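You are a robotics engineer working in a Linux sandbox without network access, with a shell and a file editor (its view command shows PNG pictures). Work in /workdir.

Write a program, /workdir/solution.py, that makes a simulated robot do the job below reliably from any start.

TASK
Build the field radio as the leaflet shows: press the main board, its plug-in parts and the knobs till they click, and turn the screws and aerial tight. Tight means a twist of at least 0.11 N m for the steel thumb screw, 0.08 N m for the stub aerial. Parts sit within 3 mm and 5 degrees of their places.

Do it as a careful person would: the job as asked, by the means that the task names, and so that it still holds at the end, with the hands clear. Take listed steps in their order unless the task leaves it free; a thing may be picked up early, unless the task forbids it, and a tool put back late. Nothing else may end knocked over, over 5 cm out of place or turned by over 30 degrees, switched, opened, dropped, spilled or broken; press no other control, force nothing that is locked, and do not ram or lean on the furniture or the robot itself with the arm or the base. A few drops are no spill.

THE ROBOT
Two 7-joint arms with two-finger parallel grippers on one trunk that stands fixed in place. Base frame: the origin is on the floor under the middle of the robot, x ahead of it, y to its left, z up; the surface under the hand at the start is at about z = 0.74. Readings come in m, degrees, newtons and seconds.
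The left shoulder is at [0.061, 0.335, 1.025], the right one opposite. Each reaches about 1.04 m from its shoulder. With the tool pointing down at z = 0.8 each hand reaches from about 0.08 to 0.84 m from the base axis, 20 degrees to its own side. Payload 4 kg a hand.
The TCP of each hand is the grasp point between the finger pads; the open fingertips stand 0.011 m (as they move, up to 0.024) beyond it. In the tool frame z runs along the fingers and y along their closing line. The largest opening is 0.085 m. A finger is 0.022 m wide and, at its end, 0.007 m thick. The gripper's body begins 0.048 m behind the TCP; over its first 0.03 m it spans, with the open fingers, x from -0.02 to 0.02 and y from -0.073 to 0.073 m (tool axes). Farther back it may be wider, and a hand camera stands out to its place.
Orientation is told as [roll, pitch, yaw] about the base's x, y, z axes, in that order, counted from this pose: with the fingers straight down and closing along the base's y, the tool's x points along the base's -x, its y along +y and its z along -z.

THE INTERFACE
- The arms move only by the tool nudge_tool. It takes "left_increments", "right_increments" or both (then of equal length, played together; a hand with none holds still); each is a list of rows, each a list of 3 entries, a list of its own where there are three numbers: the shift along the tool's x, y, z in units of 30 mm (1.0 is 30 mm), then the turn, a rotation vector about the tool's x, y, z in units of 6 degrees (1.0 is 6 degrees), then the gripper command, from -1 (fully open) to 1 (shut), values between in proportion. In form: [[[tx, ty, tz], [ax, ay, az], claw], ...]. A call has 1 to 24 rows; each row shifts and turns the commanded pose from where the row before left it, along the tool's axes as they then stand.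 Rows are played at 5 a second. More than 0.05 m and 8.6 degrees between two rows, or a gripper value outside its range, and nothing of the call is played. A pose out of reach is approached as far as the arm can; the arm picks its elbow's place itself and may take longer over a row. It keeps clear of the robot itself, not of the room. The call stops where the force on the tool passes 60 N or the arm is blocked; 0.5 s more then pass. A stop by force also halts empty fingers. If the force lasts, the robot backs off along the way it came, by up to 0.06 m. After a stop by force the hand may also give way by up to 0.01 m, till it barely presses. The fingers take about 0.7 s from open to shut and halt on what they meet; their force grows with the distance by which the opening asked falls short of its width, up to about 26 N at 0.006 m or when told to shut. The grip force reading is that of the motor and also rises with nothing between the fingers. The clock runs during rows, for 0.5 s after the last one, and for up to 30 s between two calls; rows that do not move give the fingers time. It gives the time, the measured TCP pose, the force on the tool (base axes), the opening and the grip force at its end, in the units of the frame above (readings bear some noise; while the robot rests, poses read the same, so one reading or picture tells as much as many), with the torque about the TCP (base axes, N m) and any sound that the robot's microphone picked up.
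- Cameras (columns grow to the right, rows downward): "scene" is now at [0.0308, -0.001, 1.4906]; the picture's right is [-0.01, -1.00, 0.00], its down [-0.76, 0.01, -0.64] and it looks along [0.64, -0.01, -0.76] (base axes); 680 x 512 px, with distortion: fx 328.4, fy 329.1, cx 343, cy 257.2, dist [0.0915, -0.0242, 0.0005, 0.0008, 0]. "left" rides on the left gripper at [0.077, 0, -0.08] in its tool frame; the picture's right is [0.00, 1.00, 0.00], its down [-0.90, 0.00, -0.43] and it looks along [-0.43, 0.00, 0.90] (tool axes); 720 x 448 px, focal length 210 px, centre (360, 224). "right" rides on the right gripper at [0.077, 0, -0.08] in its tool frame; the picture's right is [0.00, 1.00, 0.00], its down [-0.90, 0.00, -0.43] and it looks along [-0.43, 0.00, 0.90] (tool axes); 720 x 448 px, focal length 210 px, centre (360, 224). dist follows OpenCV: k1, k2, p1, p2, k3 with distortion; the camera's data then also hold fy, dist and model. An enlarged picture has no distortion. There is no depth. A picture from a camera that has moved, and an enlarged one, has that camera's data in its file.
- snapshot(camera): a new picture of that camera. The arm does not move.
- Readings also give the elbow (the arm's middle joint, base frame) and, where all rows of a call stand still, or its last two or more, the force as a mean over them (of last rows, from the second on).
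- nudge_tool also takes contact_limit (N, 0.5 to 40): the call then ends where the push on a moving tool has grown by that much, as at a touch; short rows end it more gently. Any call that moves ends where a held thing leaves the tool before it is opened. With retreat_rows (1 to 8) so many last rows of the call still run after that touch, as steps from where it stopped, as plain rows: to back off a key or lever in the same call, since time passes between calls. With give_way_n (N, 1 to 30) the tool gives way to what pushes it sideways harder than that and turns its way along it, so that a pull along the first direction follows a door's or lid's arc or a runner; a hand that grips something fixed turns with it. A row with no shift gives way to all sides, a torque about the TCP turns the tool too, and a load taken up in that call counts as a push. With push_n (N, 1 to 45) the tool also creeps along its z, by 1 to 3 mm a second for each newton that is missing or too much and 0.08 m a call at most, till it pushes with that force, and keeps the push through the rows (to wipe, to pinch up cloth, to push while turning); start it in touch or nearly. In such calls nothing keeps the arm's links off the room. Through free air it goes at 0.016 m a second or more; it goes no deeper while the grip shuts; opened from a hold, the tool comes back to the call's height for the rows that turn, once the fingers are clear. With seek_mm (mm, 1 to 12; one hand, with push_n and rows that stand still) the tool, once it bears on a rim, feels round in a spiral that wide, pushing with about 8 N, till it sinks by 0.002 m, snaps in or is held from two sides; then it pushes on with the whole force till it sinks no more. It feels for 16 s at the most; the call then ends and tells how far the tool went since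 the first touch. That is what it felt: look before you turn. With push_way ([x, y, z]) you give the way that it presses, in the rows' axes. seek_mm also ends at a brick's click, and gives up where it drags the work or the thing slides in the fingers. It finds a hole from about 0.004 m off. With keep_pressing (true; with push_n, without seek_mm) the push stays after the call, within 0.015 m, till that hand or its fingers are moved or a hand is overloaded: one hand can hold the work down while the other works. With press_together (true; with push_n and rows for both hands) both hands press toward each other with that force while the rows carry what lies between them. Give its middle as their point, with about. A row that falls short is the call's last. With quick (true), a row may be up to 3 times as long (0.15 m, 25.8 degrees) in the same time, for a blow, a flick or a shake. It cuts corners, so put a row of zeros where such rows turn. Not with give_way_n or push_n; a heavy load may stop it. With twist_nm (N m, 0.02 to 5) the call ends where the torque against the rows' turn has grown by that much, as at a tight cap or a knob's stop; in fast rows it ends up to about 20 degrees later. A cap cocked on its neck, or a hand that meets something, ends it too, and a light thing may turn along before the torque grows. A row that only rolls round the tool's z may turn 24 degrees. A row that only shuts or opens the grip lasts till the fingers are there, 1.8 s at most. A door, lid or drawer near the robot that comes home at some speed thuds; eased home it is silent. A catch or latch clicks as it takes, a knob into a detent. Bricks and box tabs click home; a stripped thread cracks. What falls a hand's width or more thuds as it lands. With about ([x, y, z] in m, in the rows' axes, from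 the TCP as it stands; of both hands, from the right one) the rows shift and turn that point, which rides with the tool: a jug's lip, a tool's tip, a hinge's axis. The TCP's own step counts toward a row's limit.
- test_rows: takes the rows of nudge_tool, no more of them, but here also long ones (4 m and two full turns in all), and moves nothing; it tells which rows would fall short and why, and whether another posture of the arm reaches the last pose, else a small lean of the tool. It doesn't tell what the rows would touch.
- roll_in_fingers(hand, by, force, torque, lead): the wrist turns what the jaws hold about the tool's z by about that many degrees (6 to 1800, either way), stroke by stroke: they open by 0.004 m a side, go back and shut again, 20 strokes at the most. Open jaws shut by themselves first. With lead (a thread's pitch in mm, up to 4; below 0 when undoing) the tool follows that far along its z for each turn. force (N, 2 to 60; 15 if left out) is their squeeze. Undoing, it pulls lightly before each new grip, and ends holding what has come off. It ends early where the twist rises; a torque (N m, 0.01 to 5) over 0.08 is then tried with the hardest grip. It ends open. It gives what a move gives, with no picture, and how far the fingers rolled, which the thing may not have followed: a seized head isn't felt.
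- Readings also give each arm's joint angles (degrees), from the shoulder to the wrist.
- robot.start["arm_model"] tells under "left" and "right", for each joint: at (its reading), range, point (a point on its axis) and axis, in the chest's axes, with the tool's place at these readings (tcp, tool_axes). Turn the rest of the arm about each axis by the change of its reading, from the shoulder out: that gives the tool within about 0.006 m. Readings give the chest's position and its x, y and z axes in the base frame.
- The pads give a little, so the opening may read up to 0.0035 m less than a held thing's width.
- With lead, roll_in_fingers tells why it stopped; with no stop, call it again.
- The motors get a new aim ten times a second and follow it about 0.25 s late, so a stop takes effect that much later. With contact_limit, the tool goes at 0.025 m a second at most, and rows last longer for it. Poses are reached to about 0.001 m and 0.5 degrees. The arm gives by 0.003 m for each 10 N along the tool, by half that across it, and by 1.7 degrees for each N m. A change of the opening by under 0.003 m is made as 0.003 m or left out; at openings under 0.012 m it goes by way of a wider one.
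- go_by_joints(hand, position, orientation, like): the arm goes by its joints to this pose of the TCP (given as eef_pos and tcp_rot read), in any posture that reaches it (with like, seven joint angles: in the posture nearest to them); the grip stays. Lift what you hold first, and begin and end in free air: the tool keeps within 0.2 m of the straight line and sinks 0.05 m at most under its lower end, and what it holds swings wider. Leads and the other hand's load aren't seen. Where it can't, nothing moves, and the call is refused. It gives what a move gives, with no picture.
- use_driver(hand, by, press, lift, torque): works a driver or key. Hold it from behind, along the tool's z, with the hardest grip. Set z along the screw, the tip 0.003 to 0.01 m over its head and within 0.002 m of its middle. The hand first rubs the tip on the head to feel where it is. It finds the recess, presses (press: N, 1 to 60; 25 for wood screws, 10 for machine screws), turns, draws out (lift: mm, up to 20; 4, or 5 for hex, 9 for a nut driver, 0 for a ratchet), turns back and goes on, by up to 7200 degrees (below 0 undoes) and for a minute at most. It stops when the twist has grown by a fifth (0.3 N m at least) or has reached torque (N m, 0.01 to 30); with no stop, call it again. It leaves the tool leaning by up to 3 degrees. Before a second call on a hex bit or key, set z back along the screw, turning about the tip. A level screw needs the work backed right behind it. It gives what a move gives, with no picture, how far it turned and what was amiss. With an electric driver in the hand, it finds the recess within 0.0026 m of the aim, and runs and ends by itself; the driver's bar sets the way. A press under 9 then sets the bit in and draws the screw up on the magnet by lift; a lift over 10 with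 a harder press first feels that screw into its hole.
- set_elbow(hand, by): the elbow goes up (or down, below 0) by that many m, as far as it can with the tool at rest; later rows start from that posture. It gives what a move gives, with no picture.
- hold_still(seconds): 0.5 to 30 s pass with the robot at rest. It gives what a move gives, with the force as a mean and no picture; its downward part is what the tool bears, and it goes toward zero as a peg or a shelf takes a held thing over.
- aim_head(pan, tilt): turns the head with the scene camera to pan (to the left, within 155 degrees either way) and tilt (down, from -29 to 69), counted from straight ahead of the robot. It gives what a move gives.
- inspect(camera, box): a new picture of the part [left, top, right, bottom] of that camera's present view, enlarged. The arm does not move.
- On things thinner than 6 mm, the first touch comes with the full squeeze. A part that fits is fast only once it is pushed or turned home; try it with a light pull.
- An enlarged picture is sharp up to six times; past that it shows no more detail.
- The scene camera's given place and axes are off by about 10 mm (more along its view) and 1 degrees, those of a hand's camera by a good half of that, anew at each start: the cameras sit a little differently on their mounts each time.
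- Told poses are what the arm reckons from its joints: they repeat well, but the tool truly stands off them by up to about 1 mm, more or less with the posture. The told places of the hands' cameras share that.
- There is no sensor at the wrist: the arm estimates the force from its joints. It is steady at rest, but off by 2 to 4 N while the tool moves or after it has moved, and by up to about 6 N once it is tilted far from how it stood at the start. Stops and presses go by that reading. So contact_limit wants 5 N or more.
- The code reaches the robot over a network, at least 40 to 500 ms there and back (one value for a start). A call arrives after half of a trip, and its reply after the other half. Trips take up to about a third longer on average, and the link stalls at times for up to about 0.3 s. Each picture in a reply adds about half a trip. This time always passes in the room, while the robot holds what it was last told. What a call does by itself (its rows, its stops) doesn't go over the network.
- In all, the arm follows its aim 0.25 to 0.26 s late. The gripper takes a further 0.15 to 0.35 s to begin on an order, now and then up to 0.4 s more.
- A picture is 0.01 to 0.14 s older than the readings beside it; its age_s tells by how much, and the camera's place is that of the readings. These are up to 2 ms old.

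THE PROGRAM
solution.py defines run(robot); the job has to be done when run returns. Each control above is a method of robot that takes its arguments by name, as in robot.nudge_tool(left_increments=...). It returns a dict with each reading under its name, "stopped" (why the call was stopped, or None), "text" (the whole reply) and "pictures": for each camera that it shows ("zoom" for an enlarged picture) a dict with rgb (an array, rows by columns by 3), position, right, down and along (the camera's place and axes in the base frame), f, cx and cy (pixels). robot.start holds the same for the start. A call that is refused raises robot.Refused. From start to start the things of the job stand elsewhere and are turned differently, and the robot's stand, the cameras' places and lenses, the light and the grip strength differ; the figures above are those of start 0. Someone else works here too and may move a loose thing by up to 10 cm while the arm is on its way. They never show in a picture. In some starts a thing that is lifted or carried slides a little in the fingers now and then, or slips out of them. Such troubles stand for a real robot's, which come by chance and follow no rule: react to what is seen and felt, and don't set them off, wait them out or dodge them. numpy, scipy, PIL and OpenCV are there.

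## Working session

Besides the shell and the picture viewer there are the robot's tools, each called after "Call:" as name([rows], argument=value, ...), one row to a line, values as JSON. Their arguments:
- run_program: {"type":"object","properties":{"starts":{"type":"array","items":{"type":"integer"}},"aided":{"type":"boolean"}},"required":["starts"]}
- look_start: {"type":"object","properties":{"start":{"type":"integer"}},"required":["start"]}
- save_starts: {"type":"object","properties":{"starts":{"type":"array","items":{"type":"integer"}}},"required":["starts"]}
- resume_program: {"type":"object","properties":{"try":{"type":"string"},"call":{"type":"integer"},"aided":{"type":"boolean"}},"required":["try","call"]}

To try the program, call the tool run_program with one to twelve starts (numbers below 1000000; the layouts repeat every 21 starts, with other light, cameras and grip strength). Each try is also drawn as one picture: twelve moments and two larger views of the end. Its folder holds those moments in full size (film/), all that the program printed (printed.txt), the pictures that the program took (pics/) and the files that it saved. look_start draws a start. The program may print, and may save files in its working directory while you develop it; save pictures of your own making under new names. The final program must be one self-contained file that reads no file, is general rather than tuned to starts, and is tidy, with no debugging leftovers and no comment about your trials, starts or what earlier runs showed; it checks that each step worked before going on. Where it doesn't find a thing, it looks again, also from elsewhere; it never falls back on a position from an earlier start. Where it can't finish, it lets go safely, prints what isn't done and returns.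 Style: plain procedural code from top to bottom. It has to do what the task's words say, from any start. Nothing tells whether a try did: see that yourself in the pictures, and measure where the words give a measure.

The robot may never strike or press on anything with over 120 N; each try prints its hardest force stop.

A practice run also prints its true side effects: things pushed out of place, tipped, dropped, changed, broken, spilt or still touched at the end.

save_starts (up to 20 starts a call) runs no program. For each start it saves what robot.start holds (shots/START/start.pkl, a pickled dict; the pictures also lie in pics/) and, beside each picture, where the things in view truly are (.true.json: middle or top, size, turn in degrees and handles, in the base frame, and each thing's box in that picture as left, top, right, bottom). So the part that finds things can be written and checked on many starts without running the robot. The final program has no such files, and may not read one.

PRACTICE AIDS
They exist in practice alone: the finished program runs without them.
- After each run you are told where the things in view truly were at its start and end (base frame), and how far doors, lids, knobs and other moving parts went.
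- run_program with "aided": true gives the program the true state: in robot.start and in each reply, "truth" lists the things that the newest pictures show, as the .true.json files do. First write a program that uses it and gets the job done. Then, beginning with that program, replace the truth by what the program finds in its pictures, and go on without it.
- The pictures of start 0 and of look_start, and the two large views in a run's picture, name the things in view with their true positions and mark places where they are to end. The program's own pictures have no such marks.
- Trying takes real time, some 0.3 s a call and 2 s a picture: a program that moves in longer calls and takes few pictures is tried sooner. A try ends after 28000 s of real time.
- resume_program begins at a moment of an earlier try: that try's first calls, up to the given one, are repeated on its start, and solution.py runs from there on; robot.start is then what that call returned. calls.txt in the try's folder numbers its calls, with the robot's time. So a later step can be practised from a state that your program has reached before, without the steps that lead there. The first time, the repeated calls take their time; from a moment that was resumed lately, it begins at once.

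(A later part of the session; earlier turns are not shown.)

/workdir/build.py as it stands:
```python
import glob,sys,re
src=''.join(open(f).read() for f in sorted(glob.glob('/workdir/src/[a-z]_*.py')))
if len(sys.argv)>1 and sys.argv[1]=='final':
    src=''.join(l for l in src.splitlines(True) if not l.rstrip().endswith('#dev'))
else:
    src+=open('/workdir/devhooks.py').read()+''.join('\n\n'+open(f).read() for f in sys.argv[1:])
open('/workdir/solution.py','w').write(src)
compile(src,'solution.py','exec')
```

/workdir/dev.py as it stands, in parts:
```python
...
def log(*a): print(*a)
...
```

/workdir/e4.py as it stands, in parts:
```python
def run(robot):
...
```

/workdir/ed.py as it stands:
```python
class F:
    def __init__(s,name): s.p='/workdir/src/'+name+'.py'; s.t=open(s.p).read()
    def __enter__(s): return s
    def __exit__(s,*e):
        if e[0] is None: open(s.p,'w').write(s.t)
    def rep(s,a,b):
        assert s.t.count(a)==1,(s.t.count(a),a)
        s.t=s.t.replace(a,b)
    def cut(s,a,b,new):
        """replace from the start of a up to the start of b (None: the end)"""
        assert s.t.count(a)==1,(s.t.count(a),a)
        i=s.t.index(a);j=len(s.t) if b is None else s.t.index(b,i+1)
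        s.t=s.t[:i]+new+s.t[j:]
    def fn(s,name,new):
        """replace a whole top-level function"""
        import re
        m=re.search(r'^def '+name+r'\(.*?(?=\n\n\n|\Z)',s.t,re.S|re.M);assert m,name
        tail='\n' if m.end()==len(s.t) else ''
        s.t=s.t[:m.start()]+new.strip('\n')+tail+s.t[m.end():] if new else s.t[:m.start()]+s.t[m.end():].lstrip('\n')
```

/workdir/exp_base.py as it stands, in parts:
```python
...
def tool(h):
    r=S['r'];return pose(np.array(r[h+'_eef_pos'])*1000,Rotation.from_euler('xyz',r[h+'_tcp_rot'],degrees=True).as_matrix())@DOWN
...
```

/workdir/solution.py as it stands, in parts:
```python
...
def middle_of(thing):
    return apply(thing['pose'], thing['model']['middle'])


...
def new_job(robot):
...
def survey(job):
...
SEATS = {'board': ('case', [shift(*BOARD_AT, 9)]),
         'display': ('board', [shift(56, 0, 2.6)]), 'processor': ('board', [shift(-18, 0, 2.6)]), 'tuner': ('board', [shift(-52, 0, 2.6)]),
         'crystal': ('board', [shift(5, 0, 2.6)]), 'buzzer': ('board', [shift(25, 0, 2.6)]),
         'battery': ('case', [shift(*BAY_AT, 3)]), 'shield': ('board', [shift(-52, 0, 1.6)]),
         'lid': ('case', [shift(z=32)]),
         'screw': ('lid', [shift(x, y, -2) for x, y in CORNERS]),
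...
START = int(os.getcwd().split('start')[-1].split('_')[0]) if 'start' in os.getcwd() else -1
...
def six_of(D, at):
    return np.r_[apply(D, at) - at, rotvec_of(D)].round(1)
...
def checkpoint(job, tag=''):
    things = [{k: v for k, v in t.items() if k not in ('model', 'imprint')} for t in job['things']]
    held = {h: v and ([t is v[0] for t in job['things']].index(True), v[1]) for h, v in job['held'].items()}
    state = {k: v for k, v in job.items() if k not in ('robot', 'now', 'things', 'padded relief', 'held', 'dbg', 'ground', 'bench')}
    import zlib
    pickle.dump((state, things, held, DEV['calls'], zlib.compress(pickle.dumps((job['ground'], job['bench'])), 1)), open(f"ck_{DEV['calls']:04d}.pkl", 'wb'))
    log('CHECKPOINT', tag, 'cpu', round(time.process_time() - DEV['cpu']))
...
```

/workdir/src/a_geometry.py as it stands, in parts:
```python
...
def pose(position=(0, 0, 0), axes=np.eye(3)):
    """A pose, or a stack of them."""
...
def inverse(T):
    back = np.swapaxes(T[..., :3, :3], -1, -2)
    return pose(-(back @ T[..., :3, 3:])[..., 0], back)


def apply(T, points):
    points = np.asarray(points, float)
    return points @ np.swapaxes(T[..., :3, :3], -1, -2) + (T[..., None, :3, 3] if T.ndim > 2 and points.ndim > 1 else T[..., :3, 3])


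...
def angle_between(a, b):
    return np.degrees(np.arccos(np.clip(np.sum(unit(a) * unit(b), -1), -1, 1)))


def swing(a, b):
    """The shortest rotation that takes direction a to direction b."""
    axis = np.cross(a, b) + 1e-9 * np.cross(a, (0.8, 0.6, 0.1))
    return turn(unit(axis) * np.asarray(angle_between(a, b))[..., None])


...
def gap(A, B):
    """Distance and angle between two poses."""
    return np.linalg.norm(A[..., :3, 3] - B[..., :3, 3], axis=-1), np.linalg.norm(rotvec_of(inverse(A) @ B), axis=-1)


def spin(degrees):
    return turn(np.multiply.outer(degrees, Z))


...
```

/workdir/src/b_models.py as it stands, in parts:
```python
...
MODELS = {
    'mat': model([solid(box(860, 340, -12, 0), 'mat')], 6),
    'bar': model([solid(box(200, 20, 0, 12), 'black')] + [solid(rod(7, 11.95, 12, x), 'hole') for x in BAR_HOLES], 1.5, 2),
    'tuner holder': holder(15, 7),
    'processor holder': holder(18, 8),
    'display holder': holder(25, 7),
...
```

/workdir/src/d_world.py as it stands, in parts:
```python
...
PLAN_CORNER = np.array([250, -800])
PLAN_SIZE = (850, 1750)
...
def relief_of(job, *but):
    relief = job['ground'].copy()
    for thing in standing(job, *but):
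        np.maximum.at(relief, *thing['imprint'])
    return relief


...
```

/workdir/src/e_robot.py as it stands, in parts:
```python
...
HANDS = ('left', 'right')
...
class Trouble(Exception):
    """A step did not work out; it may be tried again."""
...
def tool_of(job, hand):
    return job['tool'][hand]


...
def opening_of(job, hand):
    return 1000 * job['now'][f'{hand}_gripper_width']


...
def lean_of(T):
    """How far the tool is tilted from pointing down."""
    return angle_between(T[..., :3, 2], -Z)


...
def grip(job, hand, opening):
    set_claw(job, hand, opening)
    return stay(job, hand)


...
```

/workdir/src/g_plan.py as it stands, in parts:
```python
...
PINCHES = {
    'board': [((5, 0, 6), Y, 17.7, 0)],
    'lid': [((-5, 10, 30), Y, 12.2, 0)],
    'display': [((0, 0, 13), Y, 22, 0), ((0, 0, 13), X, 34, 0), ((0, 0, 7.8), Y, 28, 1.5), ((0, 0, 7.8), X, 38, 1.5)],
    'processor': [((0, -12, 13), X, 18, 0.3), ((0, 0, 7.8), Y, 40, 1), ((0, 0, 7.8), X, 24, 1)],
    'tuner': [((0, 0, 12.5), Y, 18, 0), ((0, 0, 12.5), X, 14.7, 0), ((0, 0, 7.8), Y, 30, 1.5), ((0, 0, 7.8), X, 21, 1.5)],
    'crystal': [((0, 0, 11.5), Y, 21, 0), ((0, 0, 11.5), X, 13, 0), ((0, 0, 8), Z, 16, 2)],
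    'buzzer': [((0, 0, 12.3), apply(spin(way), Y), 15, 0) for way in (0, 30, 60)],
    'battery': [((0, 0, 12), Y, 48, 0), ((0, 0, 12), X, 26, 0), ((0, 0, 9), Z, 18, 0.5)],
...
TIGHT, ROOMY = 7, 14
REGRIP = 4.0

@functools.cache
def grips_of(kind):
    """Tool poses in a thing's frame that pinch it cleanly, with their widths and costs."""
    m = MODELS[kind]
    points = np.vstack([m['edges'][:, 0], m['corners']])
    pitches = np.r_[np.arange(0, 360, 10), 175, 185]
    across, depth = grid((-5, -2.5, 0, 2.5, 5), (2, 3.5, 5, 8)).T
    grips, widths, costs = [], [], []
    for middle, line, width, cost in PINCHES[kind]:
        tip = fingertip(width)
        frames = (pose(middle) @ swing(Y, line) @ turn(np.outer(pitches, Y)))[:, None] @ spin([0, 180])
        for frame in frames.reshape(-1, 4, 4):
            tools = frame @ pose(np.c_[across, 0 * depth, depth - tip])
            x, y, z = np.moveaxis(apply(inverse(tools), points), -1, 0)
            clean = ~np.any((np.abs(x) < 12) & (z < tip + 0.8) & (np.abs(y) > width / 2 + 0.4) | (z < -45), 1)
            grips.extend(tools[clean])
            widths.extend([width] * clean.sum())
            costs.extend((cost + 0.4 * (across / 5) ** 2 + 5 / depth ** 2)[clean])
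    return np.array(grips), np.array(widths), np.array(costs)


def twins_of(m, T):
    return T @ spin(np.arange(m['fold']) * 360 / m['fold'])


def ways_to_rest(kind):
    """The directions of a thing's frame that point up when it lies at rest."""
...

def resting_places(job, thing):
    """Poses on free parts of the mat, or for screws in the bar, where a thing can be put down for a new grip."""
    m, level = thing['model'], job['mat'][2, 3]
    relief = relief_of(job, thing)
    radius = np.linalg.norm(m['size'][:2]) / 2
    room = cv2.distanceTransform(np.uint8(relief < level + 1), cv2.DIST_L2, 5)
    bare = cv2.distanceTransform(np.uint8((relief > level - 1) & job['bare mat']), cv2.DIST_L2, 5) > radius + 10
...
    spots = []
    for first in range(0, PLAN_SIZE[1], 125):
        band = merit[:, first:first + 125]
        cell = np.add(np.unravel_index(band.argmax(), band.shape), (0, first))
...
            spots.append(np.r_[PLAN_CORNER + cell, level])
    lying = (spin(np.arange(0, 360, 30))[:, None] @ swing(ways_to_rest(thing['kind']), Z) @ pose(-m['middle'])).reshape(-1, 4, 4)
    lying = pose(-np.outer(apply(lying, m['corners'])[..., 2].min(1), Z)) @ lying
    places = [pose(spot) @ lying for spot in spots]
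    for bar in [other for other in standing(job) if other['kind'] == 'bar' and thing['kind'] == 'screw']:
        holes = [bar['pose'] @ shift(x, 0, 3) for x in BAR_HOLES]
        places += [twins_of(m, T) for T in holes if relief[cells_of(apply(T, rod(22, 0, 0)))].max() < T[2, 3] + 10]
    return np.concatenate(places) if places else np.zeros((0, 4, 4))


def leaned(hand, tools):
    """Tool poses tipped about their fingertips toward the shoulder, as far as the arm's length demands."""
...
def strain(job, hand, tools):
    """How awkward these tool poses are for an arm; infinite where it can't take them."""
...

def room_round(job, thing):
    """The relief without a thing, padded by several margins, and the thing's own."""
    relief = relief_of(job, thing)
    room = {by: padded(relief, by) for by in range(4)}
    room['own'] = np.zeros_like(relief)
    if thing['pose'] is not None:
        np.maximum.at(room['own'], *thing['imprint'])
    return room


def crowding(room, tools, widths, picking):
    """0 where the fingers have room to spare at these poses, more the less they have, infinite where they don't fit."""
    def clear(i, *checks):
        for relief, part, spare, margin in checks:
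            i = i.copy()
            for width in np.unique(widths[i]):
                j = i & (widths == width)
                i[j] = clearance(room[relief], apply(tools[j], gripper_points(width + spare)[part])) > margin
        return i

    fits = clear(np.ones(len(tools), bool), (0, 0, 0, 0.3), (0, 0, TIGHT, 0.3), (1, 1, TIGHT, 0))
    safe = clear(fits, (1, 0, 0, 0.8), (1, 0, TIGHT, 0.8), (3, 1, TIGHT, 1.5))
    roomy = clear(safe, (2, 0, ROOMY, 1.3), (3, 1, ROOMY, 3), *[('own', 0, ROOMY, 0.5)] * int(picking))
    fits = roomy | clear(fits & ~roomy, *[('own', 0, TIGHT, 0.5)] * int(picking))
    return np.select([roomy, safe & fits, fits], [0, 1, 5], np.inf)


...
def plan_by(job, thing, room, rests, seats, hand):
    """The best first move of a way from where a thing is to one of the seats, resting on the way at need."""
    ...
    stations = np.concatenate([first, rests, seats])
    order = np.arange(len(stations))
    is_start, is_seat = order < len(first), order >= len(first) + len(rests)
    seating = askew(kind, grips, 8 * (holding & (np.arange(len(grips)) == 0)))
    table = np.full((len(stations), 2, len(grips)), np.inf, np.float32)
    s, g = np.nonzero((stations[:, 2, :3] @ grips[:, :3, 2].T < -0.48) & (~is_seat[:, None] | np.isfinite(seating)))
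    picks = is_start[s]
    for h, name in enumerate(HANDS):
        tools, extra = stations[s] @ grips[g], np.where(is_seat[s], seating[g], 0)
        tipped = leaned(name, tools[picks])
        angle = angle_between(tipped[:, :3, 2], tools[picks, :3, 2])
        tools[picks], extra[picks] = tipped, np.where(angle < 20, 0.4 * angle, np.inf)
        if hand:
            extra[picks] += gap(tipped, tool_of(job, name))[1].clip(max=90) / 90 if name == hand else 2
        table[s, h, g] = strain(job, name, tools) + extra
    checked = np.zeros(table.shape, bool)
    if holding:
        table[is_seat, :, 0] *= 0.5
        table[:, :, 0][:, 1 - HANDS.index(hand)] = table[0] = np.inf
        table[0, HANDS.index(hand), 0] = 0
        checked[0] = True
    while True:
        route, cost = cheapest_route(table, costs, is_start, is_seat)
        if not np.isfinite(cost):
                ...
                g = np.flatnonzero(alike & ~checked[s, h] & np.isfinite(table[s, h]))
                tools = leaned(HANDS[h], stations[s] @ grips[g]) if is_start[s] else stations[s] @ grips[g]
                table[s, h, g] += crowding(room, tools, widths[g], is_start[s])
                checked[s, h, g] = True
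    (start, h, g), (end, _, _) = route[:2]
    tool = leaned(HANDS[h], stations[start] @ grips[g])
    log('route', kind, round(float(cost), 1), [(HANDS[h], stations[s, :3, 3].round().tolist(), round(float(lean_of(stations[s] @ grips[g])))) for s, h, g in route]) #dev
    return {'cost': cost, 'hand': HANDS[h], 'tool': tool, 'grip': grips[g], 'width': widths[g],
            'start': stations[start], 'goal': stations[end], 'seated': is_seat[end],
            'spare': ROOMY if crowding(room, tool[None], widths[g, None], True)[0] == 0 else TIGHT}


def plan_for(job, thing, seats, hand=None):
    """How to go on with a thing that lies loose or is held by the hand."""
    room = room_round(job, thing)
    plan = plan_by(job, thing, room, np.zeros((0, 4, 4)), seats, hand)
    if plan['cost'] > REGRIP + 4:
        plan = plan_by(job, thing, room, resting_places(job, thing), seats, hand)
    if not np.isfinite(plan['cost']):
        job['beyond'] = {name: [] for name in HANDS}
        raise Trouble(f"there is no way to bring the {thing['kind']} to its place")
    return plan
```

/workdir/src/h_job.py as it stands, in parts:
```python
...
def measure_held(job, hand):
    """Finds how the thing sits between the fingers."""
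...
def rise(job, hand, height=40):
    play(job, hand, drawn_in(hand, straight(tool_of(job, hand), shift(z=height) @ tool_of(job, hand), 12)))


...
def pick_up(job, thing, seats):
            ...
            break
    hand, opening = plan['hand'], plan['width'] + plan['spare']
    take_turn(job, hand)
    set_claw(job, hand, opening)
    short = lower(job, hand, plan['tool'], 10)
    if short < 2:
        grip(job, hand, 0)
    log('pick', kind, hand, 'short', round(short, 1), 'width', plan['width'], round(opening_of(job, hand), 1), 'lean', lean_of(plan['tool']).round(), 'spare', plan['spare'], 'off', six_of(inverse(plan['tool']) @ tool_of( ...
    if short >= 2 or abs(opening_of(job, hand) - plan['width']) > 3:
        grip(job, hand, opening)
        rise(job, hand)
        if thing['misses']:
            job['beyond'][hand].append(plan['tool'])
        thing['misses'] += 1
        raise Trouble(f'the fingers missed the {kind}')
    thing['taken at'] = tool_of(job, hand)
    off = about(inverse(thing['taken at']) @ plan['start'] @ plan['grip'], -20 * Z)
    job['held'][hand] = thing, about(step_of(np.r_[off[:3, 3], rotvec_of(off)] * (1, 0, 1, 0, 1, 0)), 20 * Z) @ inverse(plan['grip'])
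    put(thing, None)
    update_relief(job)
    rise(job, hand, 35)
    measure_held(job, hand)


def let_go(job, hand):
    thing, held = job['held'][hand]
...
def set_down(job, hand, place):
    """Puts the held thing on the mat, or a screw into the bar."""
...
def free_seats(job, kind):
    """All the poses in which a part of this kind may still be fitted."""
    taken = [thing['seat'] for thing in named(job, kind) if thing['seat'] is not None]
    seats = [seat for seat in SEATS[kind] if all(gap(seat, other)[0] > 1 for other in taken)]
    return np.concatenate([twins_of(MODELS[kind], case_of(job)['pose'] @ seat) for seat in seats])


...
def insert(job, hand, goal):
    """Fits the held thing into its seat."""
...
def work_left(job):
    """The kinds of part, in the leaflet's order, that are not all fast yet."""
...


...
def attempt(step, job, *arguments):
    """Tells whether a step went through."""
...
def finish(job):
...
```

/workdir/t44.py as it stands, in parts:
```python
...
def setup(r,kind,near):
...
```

View /workdir/v/a.png

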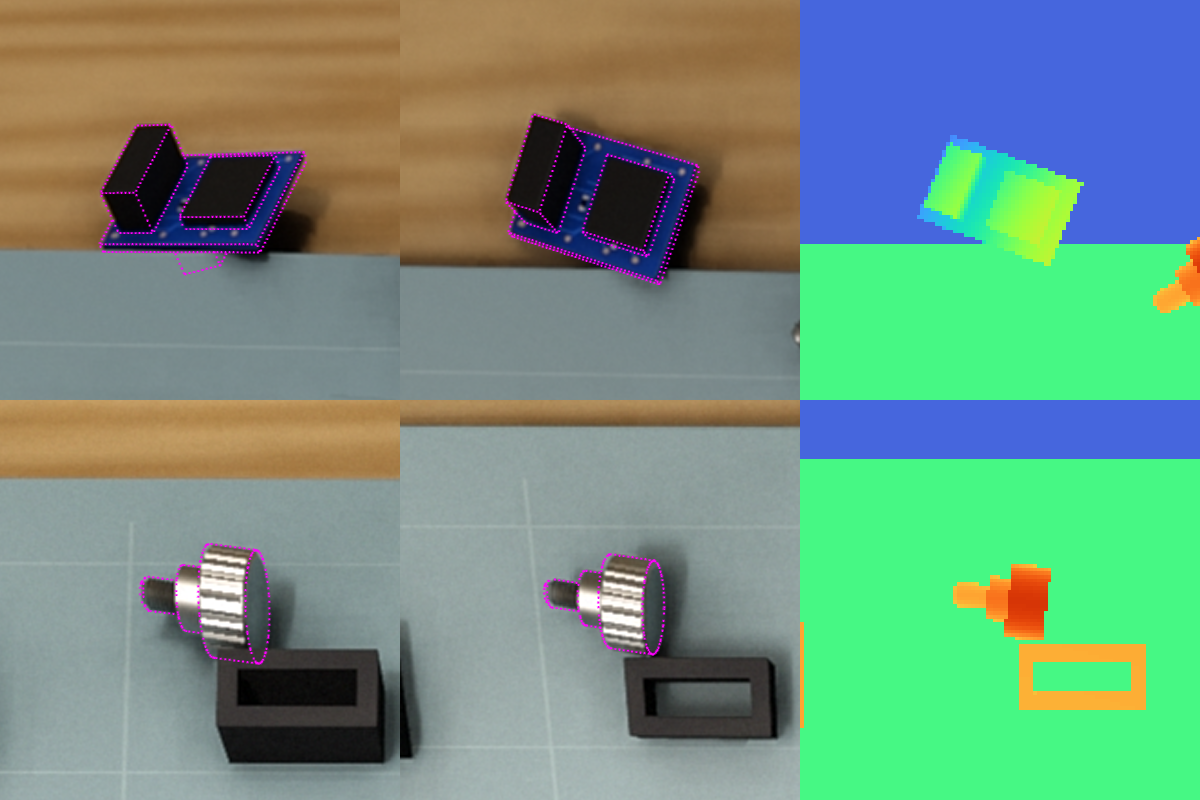

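```bash
cd /workdir && cat > /tmp/e.py <<'EOF'
import sys; sys.path.insert(0,'/workdir')
from ed import F
with F('g_plan') as f:
    f.rep("for way in (0, 30, 60)],","for way in (0, 30, 60)] + [((0, 0, 9), Y, 15, 0.7)],")
    f.cut("@functools.cache\ndef grips_of","    points = np.vstack",'''def grips_by(m, pinches):
    """Tool poses in a thing's frame that pinch it cleanly, with their widths and costs."""
''')
    f.rep("in PINCHES[kind]:","in pinches:")
    f.rep("def twins_of(m, T):",'''@functools.cache
def grips_of(kind):
    return grips_by(MODELS[kind], PINCHES[kind])


def twins_of(m, T):''')
    f.cut("def resting_places","    for bar in",'''def free_spots(job, thing):
    """Places along the mat with room for a thing and the fingers round it."""
    level, relief = job['mat'][2, 3], relief_of(job, thing)
    radius = np.linalg.norm(thing['model']['size'][:2]) / 2
    room = cv2.distanceTransform(np.uint8(relief < level + 1), cv2.DIST_L2, 5)
    bare = cv2.distanceTransform(np.uint8((relief > level - 1) & job['bare mat']), cv2.DIST_L2, 5) > radius + 10
    merit = np.where(bare, room.clip(max=radius + 60), 0) - 0.1 * np.abs(np.arange(PLAN_SIZE[0]) + PLAN_CORNER[0] - 600)[:, None]
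    spots = []
    for first in range(0, PLAN_SIZE[1], 125):
        band = merit[:, first:first + 125]
        cell = np.add(np.unravel_index(band.argmax(), band.shape), (0, first))
        if bare[tuple(cell)] and room[tuple(cell)] > radius + 12:
            spots.append(np.r_[PLAN_CORNER + cell, level])
    return np.reshape(spots, (-1, 3))


def laid_out(job, thing, ups):
    """The poses of a thing on the free spots, with one of these directions of its frame pointing up."""
    m = thing['model']
    lying = (spin(np.arange(0, 360, 30))[:, None] @ swing(ups, Z) @ pose(-m['middle'])).reshape(-1, 4, 4)
    lying = pose(-np.outer(apply(lying, m['corners'])[..., 2].min(1), Z)) @ lying
    return (pose(free_spots(job, thing))[:, None] @ lying).reshape(-1, 4, 4)


def resting_places(job, thing):
    """Poses on the mat, or for screws in the bar, where a thing can be put down for a new grip."""
    m, relief = thing['model'], relief_of(job, thing)
    places = [laid_out(job, thing, ways_to_rest(thing['kind']))]
''')
    f.rep("    return np.concatenate(places) if places else np.zeros((0, 4, 4))","    return np.concatenate(places)")
    f.rep("def room_round(job, thing):",'''def picking(job, hand, tools):
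    """Tool poses for a pick, leaned at need, and their costs."""
    tipped = leaned(hand, tools)
    angle = angle_between(tipped[:, :3, 2], tools[:, :3, 2])
    return tipped, strain(job, hand, tipped) + np.where(angle < 20, 0.4 * angle, np.inf)


def room_round(job, thing):''')
    f.rep("def crowding(room, tools, widths, picking):","def crowding(room, tools, widths, descending):")
    f.rep("*[('own', 0, ROOMY, 0.5)] * int(picking))","*[('own', 0, ROOMY, 0.5)] * int(descending))")
    f.rep("*[('own', 0, TIGHT, 0.5)] * int(picking))","*[('own', 0, TIGHT, 0.5)] * int(descending))")
    f.cut("        tools, extra = stations[s] @ grips[g], np.where","    checked = np.zeros","""        tools = stations[s] @ grips[g]
        cost = strain(job, name, tools) + np.where(is_seat[s], seating[g], 0)
        tipped, cost[picks] = picking(job, name, tools[picks])
        if hand:
            cost[picks] += gap(tipped, tool_of(job, name))[1].clip(max=90) / 90 if name == hand else 2
        table[s, h, g] = cost
""")
    f.rep("""'seated': is_seat[end],
            'spare': ROOMY if crowding(room, tool[None], widths[g, None], True)[0] == 0 else TIGHT}""","""'seated': is_seat[end], 'rough': False}""")
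    f.fn('plan_for','''
def plan_roughly(job, thing, room, hand):
    """A level pinch across the whole of a hemmed-in thing, which serves only to move it to a free spot."""
    corners, T, pinches = thing['model']['corners'], thing['pose'], []
    for line in apply(inverse(pose(axes=T[:3, :3])) @ spin(np.arange(0, 180, 12)), Y):
        along = corners @ line
        near, far = corners[along < along.min() + 1].mean(0), corners[along > along.max() - 1].mean(0)
        pinches.append(((near + far) / 2, line, round(np.ptp(along)), (angle_between(far - near, line) / 10) ** 2))
    grips, widths, costs = grips_by(thing['model'], [pinch for pinch in pinches if pinch[2] < 70])
    places, plans = laid_out(job, thing, T[2:3, :3]), [{'cost': np.inf}]
    for name in HANDS * (len(places) > 0):
        tools, cost = picking(job, name, T @ grips)
        cost += costs + 2 * (name != hand)
        i = np.argsort(cost)[:min(3000, np.isfinite(cost).sum())]
        cost[i] += crowding(room, tools[i], widths[i], True)
        for g in i[np.argsort(cost[i])[:1]]:
            onward = strain(job, name, places @ grips[g]) + crowding(room, places @ grips[g], np.full(len(places), widths[g]), False)
            plans.append({'cost': cost[g] + onward.min(), 'hand': name, 'tool': tools[g], 'grip': grips[g], 'width': widths[g],
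                          'start': T, 'goal': places[onward.argmin()], 'seated': False, 'rough': True})
    log('route', thing['kind'], 'ROUGH', [(round(p['cost'], 1), p.get('width')) for p in plans], [(plan['hand'], plan['goal'][:3, 3].round().tolist(), round(float(lean_of(plan['tool'])))) for plan in plans[1:]]) #dev
    return min(plans, key=lambda plan: plan['cost'])


def plan_for(job, thing, seats, hand=None):
    """How to go on with a thing that lies loose or is held by the hand."""
    room = room_round(job, thing)
    plan = plan_by(job, thing, room, np.zeros((0, 4, 4)), seats, hand)
    if plan['cost'] > REGRIP + 4:
        plan = plan_by(job, thing, room, resting_places(job, thing), seats, hand)
    if not np.isfinite(plan['cost']) and thing['pose'] is not None:
        plan = plan_roughly(job, thing, room, hand)
    if not np.isfinite(plan['cost']):
        job['beyond'] = {name: [] for name in HANDS}
        raise Trouble(f"there is no way to bring the {thing['kind']} to its place")
    plan['spare'] = TIGHT if crowding(room, plan['tool'][None], plan['width'][None], True)[0] else ROOMY
    return plan
''')
with F('h_job') as f:
    f.rep("abs(opening_of(job, hand) - plan['width']) > 3:","abs(opening_of(job, hand) - plan['width']) > (10 if plan['rough'] else 3):")
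    f.rep("""    rise(job, hand, 35)
    measure_held(job, hand)
""","""    rise(job, hand, 35)
    measure_held(job, hand)
    if plan['rough']:
        set_down(job, hand, plan['goal'])
""")
EOF
python /tmp/e.py; cat > t45.py <<'EOF'
from t44 import *
import cProfile,pstats
for r,kind,near in [('011_start4','processor',(869,-279)),('011_start13','screw',(815,-248)),('010_start0','buzzer',(884,-241)),('011_start4','buzzer',(604,-417)),('011_start7','crystal',(522,9)),('011_start6','crystal',(775,-195))]:
    job,th=setup(r,kind,near);t0=time.time()
    try:
        if r=='011_start6': cProfile.run("plan_for(job,th,free_seats(job,kind))",'/tmp/prof');pstats.Stats('/tmp/prof').sort_stats('cumtime').print_stats(14)
        else: p=plan_for(job,th,free_seats(job,kind));print(p['cost'],p['spare'],p['width'],p['grip'][:3].round(2).tolist())
    except Trouble as e: print(e)
    print(time.time()-t0)
EOF
export OMP_NUM_THREADS=1 OPENBLAS_NUM_THREADS=1; python t45.py | cut -c1-250
```

```text
route processor ROUGH [(inf, None), (np.float64(7.3), np.int64(45))] [('right', [586.0, 247.0, 754.0], 24)]
7.271321044713434 14 45 [[-0.82, -0.37, -0.44, 2.02], [-0.15, 0.88, -0.45, 5.44], [0.55, -0.3, -0.78, 21.31]]
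2.8227572441101074
route screw ROUGH [(inf, None), (np.float64(14.4), np.int64(26)), (np.float64(2.9), np.int64(28))] [('left', [637.0, -297.0, 762.0], 49), ('right', [564.0, 113.0, 762.0], 17)]
2.8562247640177394 14 28 [[0.14, -0.05, -0.99, 15.63], [-0.94, -0.32, -0.11, -4.4], [-0.31, 0.94, -0.09, 13.35]]
4.666287183761597
route buzzer 22.3 [('right', [884.0, -241.0, 757.0], 31), ('right', [645.0, -262.0, 759.0], 60), ('right', [645.0, -262.0, 759.0], 30), ('right', [747.0, -391.0, 751.0], 60), ('right', [747.0, -391.0, 751.0], 10), ('right', [714.0, 6.0, 764.0], 10)]
22.308771181106568 14 15 [[0.87, 0.0, -0.5, 13.35], [0.0, 1.0, 0.0, 0.0], [0.5, 0.0, 0.87, -9.12]]
10.110151767730713
route buzzer 18.9 [('left', [603.0, -417.0, 758.0], 50), ('left', [576.0, 26.0, 760.0], 40), ('right', [576.0, 26.0, 760.0], 40), ('right', [600.0, 450.0, 752.0], 50), ('left', [600.0, 450.0, 752.0], 5), ('left', [716.0, 56.0, 765.0], 5)]
18.865953159332275 14 15 [[0.64, 0.0, 0.77, -17.13], [0.0, 1.0, 0.0, 0.0], [-0.77, 0.0, 0.64, -5.38]]
13.824309349060059
route crystal ROUGH [(inf, None), (np.float64(4.8), np.int64(22)), (np.float64(4.7), np.int64(22))] [('left', [573.0, 199.0, 758.0], 5), ('right', [568.0, 205.0, 758.0], 5)]
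4.681276190066836 14 22 [[0.19, 0.08, -0.98, 22.68], [-0.31, -0.94, -0.13, 1.2], [-0.93, 0.33, -0.15, 9.73]]
7.002352714538574
route crystal 14.3 [('right', [783.0, -194.0, 760.0], 6), ('right', [747.0, -232.0, 759.0], 0), ('right', [747.0, -232.0, 759.0], 50), ('right', [585.0, 337.0, 752.0], 40), ('left', [585.0, 337.0, 752.0], 5), ('left', [716.0, 175.0, 765.0], 5)]
Fri Dec 25 12:49:15 2026    /tmp/prof

         186610 function calls in 20.206 seconds

   Ordered by: cumulative time
   List reduced from 172 to 14 due to restriction <14>

   ncalls  tottime  percall  cumtime  percall filename:lineno(function)
        1    0.000    0.000   20.206   20.206 {built-in method builtins.exec}
        1    0.000    0.000   20.206   20.206 <string>:1(<module>)
        1    0.001    0.001   20.206   20.206 /workdir/src/g_plan.py:258(plan_for)
        2    0.425    0.212   20.175   10.088 /workdir/src/g_plan.py:186(plan_by)
      229   10.224    0.045   13.416    0.059 /workdir/src/g_plan.py:166(cheapest_route)
     6890    4.353    0.001    4.353    0.001 {method 'reduce' of 'numpy.ufunc' objects}
     5650    0.013    0.000    3.215    0.001 {method 'min' of 'numpy.ndarray' objects}
        8    0.188    0.023    3.133    0.392 /workdir/src/g_plan.py:121(strain)
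      410    0.012    0.000    3.129    0.008 /workdir/src/g_plan.py:149(crowding)
     1640    0.056    0.000    3.090    0.002 /workdir/src/g_plan.py:151(clear)
       24    0.013    0.001    2.543    0.106 /workdir/src/e_robot.py:80(in_reach)
     3016    0.565    0.000    2.025    0.001 /workdir/src/d_world.py:15(clearance)
       56    0.843    0.015    1.717    0.031 /workdir/src/e_robot.py:63(forearm_of)


20.20922064781189
```

```bash
cd /workdir && cat > /tmp/e.py <<'EOF'
import sys; sys.path.insert(0,'/workdir')
from ed import F
with F('g_plan') as f:
    f.rep("""    picks = is_start[s]
""","""    picks = is_start[s]
    detour = gap(stations, tool_of(job, hand) if holding else first[0])[0] + gap(stations, seats[0])[0]
""")
    f.rep("np.where(is_seat[s], seating[g], 0)","np.where(is_seat[s], seating[g], detour[s] / 1500)")
EOF
python /tmp/e.py
cat > e5.py <<'EOF'
def dev_build(job, order, patience=3):
    for kind in order:
        troubles = steps = 0
        while kind in work_left(job) and troubles < patience and steps < 14 * len(SEATS[kind]):
            steps += 1
            checkpoint(job, kind)
            try:
                if attempt(advance, job, kind): continue
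            except Exception:
                log('CRASH', traceback.format_exc()[-900:]); troubles += 1
            troubles += 1
            if job['at work']: job['at work']['troubles'] += 1
            try: attempt(free_hands, job)
            except Exception: log('CRASH', traceback.format_exc()[-900:]); return
            if any(job['held'].values()): return
        if kind in ('board', 'lid') and kind in work_left(job): return
INNER = ['board', 'processor', 'tuner', 'display', 'crystal', 'buzzer', 'battery', 'shield']
OUTER = ['lid', 'screw', 'knob', 'aerial']
def run(robot):
    job = new_job(robot)
    survey(job)
    log([(t['kind'], middle_of(t).round().tolist()) for t in job['things']], [six_of(job['lens'][h]['error'], np.zeros(3)) for h in HANDS])
    dev_build(job, {5: INNER, 13: INNER, 9: OUTER, 1: ['lid', 'aerial', 'knob', 'screw']}.get(START, INNER + OUTER))
    finish(job)
EOF
python build.py e5.py && (python -m pyflakes solution.py || python - <<'EOF'
import ast,builtins,symtable
src=open('/workdir/solution.py').read()
top=symtable.symtable(src,'s','exec');g={s.get_name() for s in top.get_symbols() if s.is_assigned() or s.is_imported() or s.is_namespace()}|set(dir(builtins))
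def walk(t):
    for s in t.get_symbols():
        if s.is_global() and s.is_referenced() and s.get_name() not in g: print('undefined',s.get_name(),'in',t.get_name())
    for c in t.get_children(): walk(c)
walk(top)
EOF
)
```

```text
python3.13: No module named pyflakes
```

Call:
run_program(starts=[5,13,9,1], aided=true)

```text
start 5: the program ran to its end; ended at 843 s after 421 calls; force stops 0; side effects: none; picture: runs/014_start5/film.png
truly, at the start (base frame, m): orange battery middle [0.568, 0.398, 0.761], turned 138.0 degrees; radio lid middle [0.77, 0.4, 0.78], turned -90.0 degrees; green main board middle [0.645, 0.395, 0.771], turned -90.0 degrees; red tuner module middle [0.806, 0.051, 0.76], turned -120.0 degrees; blue processor module middle [0.804, 0.151, 0.76], turned 124.0 degrees; purple display module middle [0.636, -0.272, 0.761], turned -24.0 degrees; silver crystal middle [0.501, -0.186, 0.749], turned 146.0 degrees; black buzzer middle [0.696, -0.225, 0.761], turned -31.0 degrees; tin shield middle [0.835, -0.261, 0.762], turned -134.0 degrees; steel thumb screw middle [0.513, -0.04, 0.762], turned 154.0 degrees; steel thumb screw middle [0.559, -0.006, 0.762], turned -23.0 degrees; steel thumb screw middle [0.586, 0.088, 0.762], turned -86.0 degrees; steel thumb screw middle [0.716, -0.319, 0.753], turned -101.0 degrees; black radio knob middle [0.635, -0.135, 0.761], turned -159.0 degrees; black radio knob middle [0.591, -0.125, 0.761], turned 127.0 degrees; black radio knob middle [0.76, -0.123, 0.761], turned 106.0 degrees
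truly, at the end (base frame, m): orange battery middle [0.705, 0.033, 0.765], turned 90.0 degrees; radio lid middle [0.77, 0.4, 0.78], turned -90.0 degrees; green main board middle [0.715, 0.131, 0.767], turned -90.0 degrees; red tuner module middle [0.715, 0.183, 0.773], turned -91.0 degrees; blue processor module middle [0.715, 0.149, 0.774], turned -90.0 degrees; purple display module middle [0.715, 0.075, 0.774], turned -90.0 degrees; silver crystal middle [0.715, 0.126, 0.773], turned 90.0 degrees; black buzzer middle [0.715, 0.106, 0.774], turned -177.0 degrees; tin shield middle [0.715, 0.183, 0.775], turned -90.0 degrees; steel thumb screw middle [0.514, -0.039, 0.762], turned 66.0 degrees; steel thumb screw middle [0.559, -0.005, 0.762], turned 64.0 degrees; steel thumb screw middle [0.587, 0.088, 0.762], turned -1.0 degrees; steel thumb screw middle [0.637, -0.377, 0.752], turned -80.0 degrees; black radio knob middle [0.635, -0.135, 0.761], turned -159.0 degrees; black radio knob middle [0.591, -0.125, 0.761], turned 127.0 degrees; black radio knob middle [0.76, -0.123, 0.761], turned 106.0 degrees
Not done: lid, screw, knob, aerial.

start 13: the program ran to its end; ended at 782 s after 424 calls; force stops 0; side effects: none; picture: runs/014_start13/film.png
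truly, at the start (base frame, m): orange battery middle [0.536, 0.199, 0.761], turned -24.0 degrees; radio lid middle [0.77, 0.35, 0.78], turned -90.0 degrees; green main board middle [0.645, 0.345, 0.771], turned -90.0 degrees; red tuner module middle [0.802, 0.129, 0.76], turned 72.0 degrees; blue processor module middle [0.519, -0.328, 0.76], turned 4.0 degrees; purple display module middle [0.801, 0.006, 0.761], turned -77.0 degrees; silver crystal middle [0.552, 0.069, 0.758], turned -24.0 degrees; black buzzer middle [0.568, 0.034, 0.761], turned -167.0 degrees; tin shield middle [0.766, -0.348, 0.762], turned -169.0 degrees; steel thumb screw middle [0.6, -0.124, 0.762], turned 75.0 degrees; steel thumb screw middle [0.616, -0.051, 0.762], turned 2.0 degrees; steel thumb screw middle [0.816, -0.249, 0.762], turned 81.0 degrees; steel thumb screw middle [0.662, -0.244, 0.762], turned 177.0 degrees; black radio knob middle [0.653, -0.158, 0.761], turned -1.0 degrees; black radio knob middle [0.52, -0.18, 0.761], turned -95.0 degrees; black radio knob middle [0.587, -0.345, 0.761], turned 31.0 degrees
truly, at the end (base frame, m): orange battery middle [0.704, -0.019, 0.765], turned -90.0 degrees; radio lid middle [0.77, 0.35, 0.78], turned -90.0 degrees; green main board middle [0.714, 0.081, 0.767], turned -90.0 degrees; red tuner module middle [0.803, 0.126, 0.76], turned 74.0 degrees; blue processor module middle [0.714, 0.099, 0.774], turned -89.0 degrees; purple display module middle [0.714, 0.025, 0.774], turned -89.0 degrees; silver crystal middle [0.714, 0.076, 0.773], turned -90.0 degrees; black buzzer middle [0.714, 0.056, 0.774], turned 91.0 degrees; tin shield middle [0.714, 0.133, 0.775], turned -90.0 degrees; steel thumb screw middle [0.599, -0.124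, 0.762], turned 165.0 degrees; steel thumb screw middle [0.616, -0.05, 0.762], turned 92.0 degrees; steel thumb screw middle [0.815, -0.249, 0.762], turned 171.0 degrees; steel thumb screw middle [0.662, -0.243, 0.762], turned 87.0 degrees; black radio knob middle [0.653, -0.158, 0.761], turned -1.0 degrees; black radio knob middle [0.52, -0.18, 0.761], turned -95.0 degrees; black radio knob middle [0.587, -0.345, 0.761], turned 31.0 degrees
Trouble: the fingers missed the tuner.
Trouble: the fingers missed the tuner.
Trouble: the fingers missed the tuner.
Not done: tuner, lid, screw, knob, aerial.

start 9: the program ran to its end; ended at 951 s after 402 calls; force stops 0; side effects: none; picture: runs/014_start9/film.png
truly, at the start (base frame, m): orange battery middle [0.569, 0.337, 0.761], turned -94.0 degrees; radio lid middle [0.77, 0.3, 0.78], turned -90.0 degrees; green main board middle [0.645, 0.295, 0.771], turned -90.0 degrees; red tuner module middle [0.608, -0.316, 0.76], turned -110.0 degrees; blue processor module middle [0.848, -0.334, 0.76], turned -85.0 degrees; purple display module middle [0.747, -0.209, 0.761], turned 115.0 degrees; silver crystal middle [0.891, -0.406, 0.746], turned 32.0 degrees; black buzzer middle [0.678, -0.298, 0.761], turned 72.0 degrees; tin shield middle [0.726, -0.357, 0.762], turned -120.0 degrees; steel thumb screw middle [0.653, -0.188, 0.762], turned 26.0 degrees; steel thumb screw middle [0.605, -0.182, 0.762], turned 106.0 degrees; steel thumb screw middle [0.711, -0.123, 0.762], turned -123.0 degrees; steel thumb screw middle [0.738, -0.294, 0.764], turned 17.0 degrees; black radio knob middle [0.659, -0.259, 0.761], turned -45.0 degrees; black radio knob middle [0.526, -0.173, 0.761], turned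 77.0 degrees; black radio knob middle [0.565, -0.047, 0.761], turned -81.0 degrees
truly, at the end (base frame, m): orange battery middle [0.569, 0.337, 0.761], turned -94.0 degrees; radio lid middle [0.705, 0.019, 0.802], turned -90.0 degrees; green main board middle [0.645, 0.295, 0.771], turned -90.0 degrees; red tuner module middle [0.608, -0.316, 0.76], turned -110.0 degrees; blue processor module middle [0.848, -0.334, 0.76], turned -85.0 degrees; purple display module middle [0.747, -0.209, 0.761], turned 115.0 degrees; silver crystal middle [0.891, -0.406, 0.746], turned 32.0 degrees; black buzzer middle [0.678, -0.298, 0.761], turned 72.0 degrees; tin shield middle [0.726, -0.357, 0.762], turned -120.0 degrees; steel thumb screw middle [0.655, -0.081, 0.794], turned 166.0 degrees; steel thumb screw middle [0.612, -0.179, 0.764], turned 77.0 degrees; steel thumb screw middle [0.711, -0.12, 0.76], turned -155.0 degrees; steel thumb screw middle [0.621, -0.199, 0.764], turned 71.0 degrees; black radio knob middle [0.667, 0.027, 0.802], turned -15.0 degrees; black radio knob middle [0.667, 0.077, 0.802], turned 115.0 degrees; black radio knob middle [0.667, -0.023, 0.802], turned -99.0 degrees
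Trouble: the screw slipped out of the fingers.
Trouble: the screw slipped out of the fingers.
Trouble: the screw is not where it was.
Trouble: the aerial did not go in.
Trouble: the aerial is not where it was.
Not done: board, processor, tuner, display, crystal, buzzer, battery, shield, screw.

start 1: the program ran to its end; ended at 615 s after 305 calls; force stops 0; side effects: none; picture: runs/014_start1/film.png
truly, at the start (base frame, m): orange battery middle [0.583, 0.332, 0.761], turned 176.0 degrees; radio lid middle [0.77, 0.3, 0.78], turned -90.0 degrees; green main board middle [0.645, 0.295, 0.771], turned -90.0 degrees; red tuner module middle [0.556, -0.058, 0.76], turned -25.0 degrees; blue processor module middle [0.811, -0.093, 0.76], turned -125.0 degrees; purple display module middle [0.841, -0.329, 0.761], turned 127.0 degrees; silver crystal middle [0.543, 0.024, 0.758], turned -172.0 degrees; tin shield middle [0.506, -0.314, 0.759], turned -77.0 degrees; steel thumb screw middle [0.567, -0.165, 0.767], turned -90.0 degrees; steel thumb screw middle [0.519, -0.204, 0.762], turned 143.0 degrees; steel thumb screw middle [0.731, -0.387, 0.762], turned 86.0 degrees; steel thumb screw middle [0.587, -0.28, 0.764], turned -21.0 degrees; black radio knob middle [0.613, -0.183, 0.761], turned -58.0 degrees; black radio knob middle [0.593, -0.105, 0.761], turned -19.0 degrees; black radio knob middle [0.717, -0.17, 0.761], turned 162.0 degrees; stub aerial middle [0.68, -0.36, 0.799], turned -90.0 degrees
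truly, at the end (base frame, m): orange battery middle [0.583, 0.332, 0.761], turned 176.0 degrees; radio lid middle [0.705, 0.019, 0.802], turned -89.0 degrees; green main board middle [0.645, 0.295, 0.771], turned -90.0 degrees; red tuner module middle [0.556, -0.058, 0.76], turned -25.0 degrees; blue processor module middle [0.811, -0.093, 0.76], turned -125.0 degrees; purple display module middle [0.841, -0.329, 0.761], turned 127.0 degrees; silver crystal middle [0.543, 0.024, 0.758], turned -172.0 degrees; black buzzer middle [0.794, 0.031, 0.761], turned 75.0 degrees; tin shield middle [0.506, -0.314, 0.759], turned -78.0 degrees; steel thumb screw middle [0.567, -0.165, 0.767], turned -90.0 degrees; steel thumb screw middle [0.53, -0.203, 0.762], turned 83.0 degrees; steel thumb screw middle [0.731, -0.384, 0.76], turned 102.0 degrees; steel thumb screw middle [0.654, -0.178, 0.76], turned -113.0 degrees; black radio knob middle [0.667, 0.077, 0.802], turned -33.0 degrees; black radio knob middle [0.667, 0.027, 0.802], turned -8.0 degrees; black radio knob middle [0.667, -0.023, 0.802], turned 156.0 degrees
Trouble: the screw did not go into the bar.
Trouble: the screw did not go into the bar.
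Trouble: the screw did not go into the bar.
Not done: board, processor, tuner, display, crystal, buzzer, battery, shield, screw.
```

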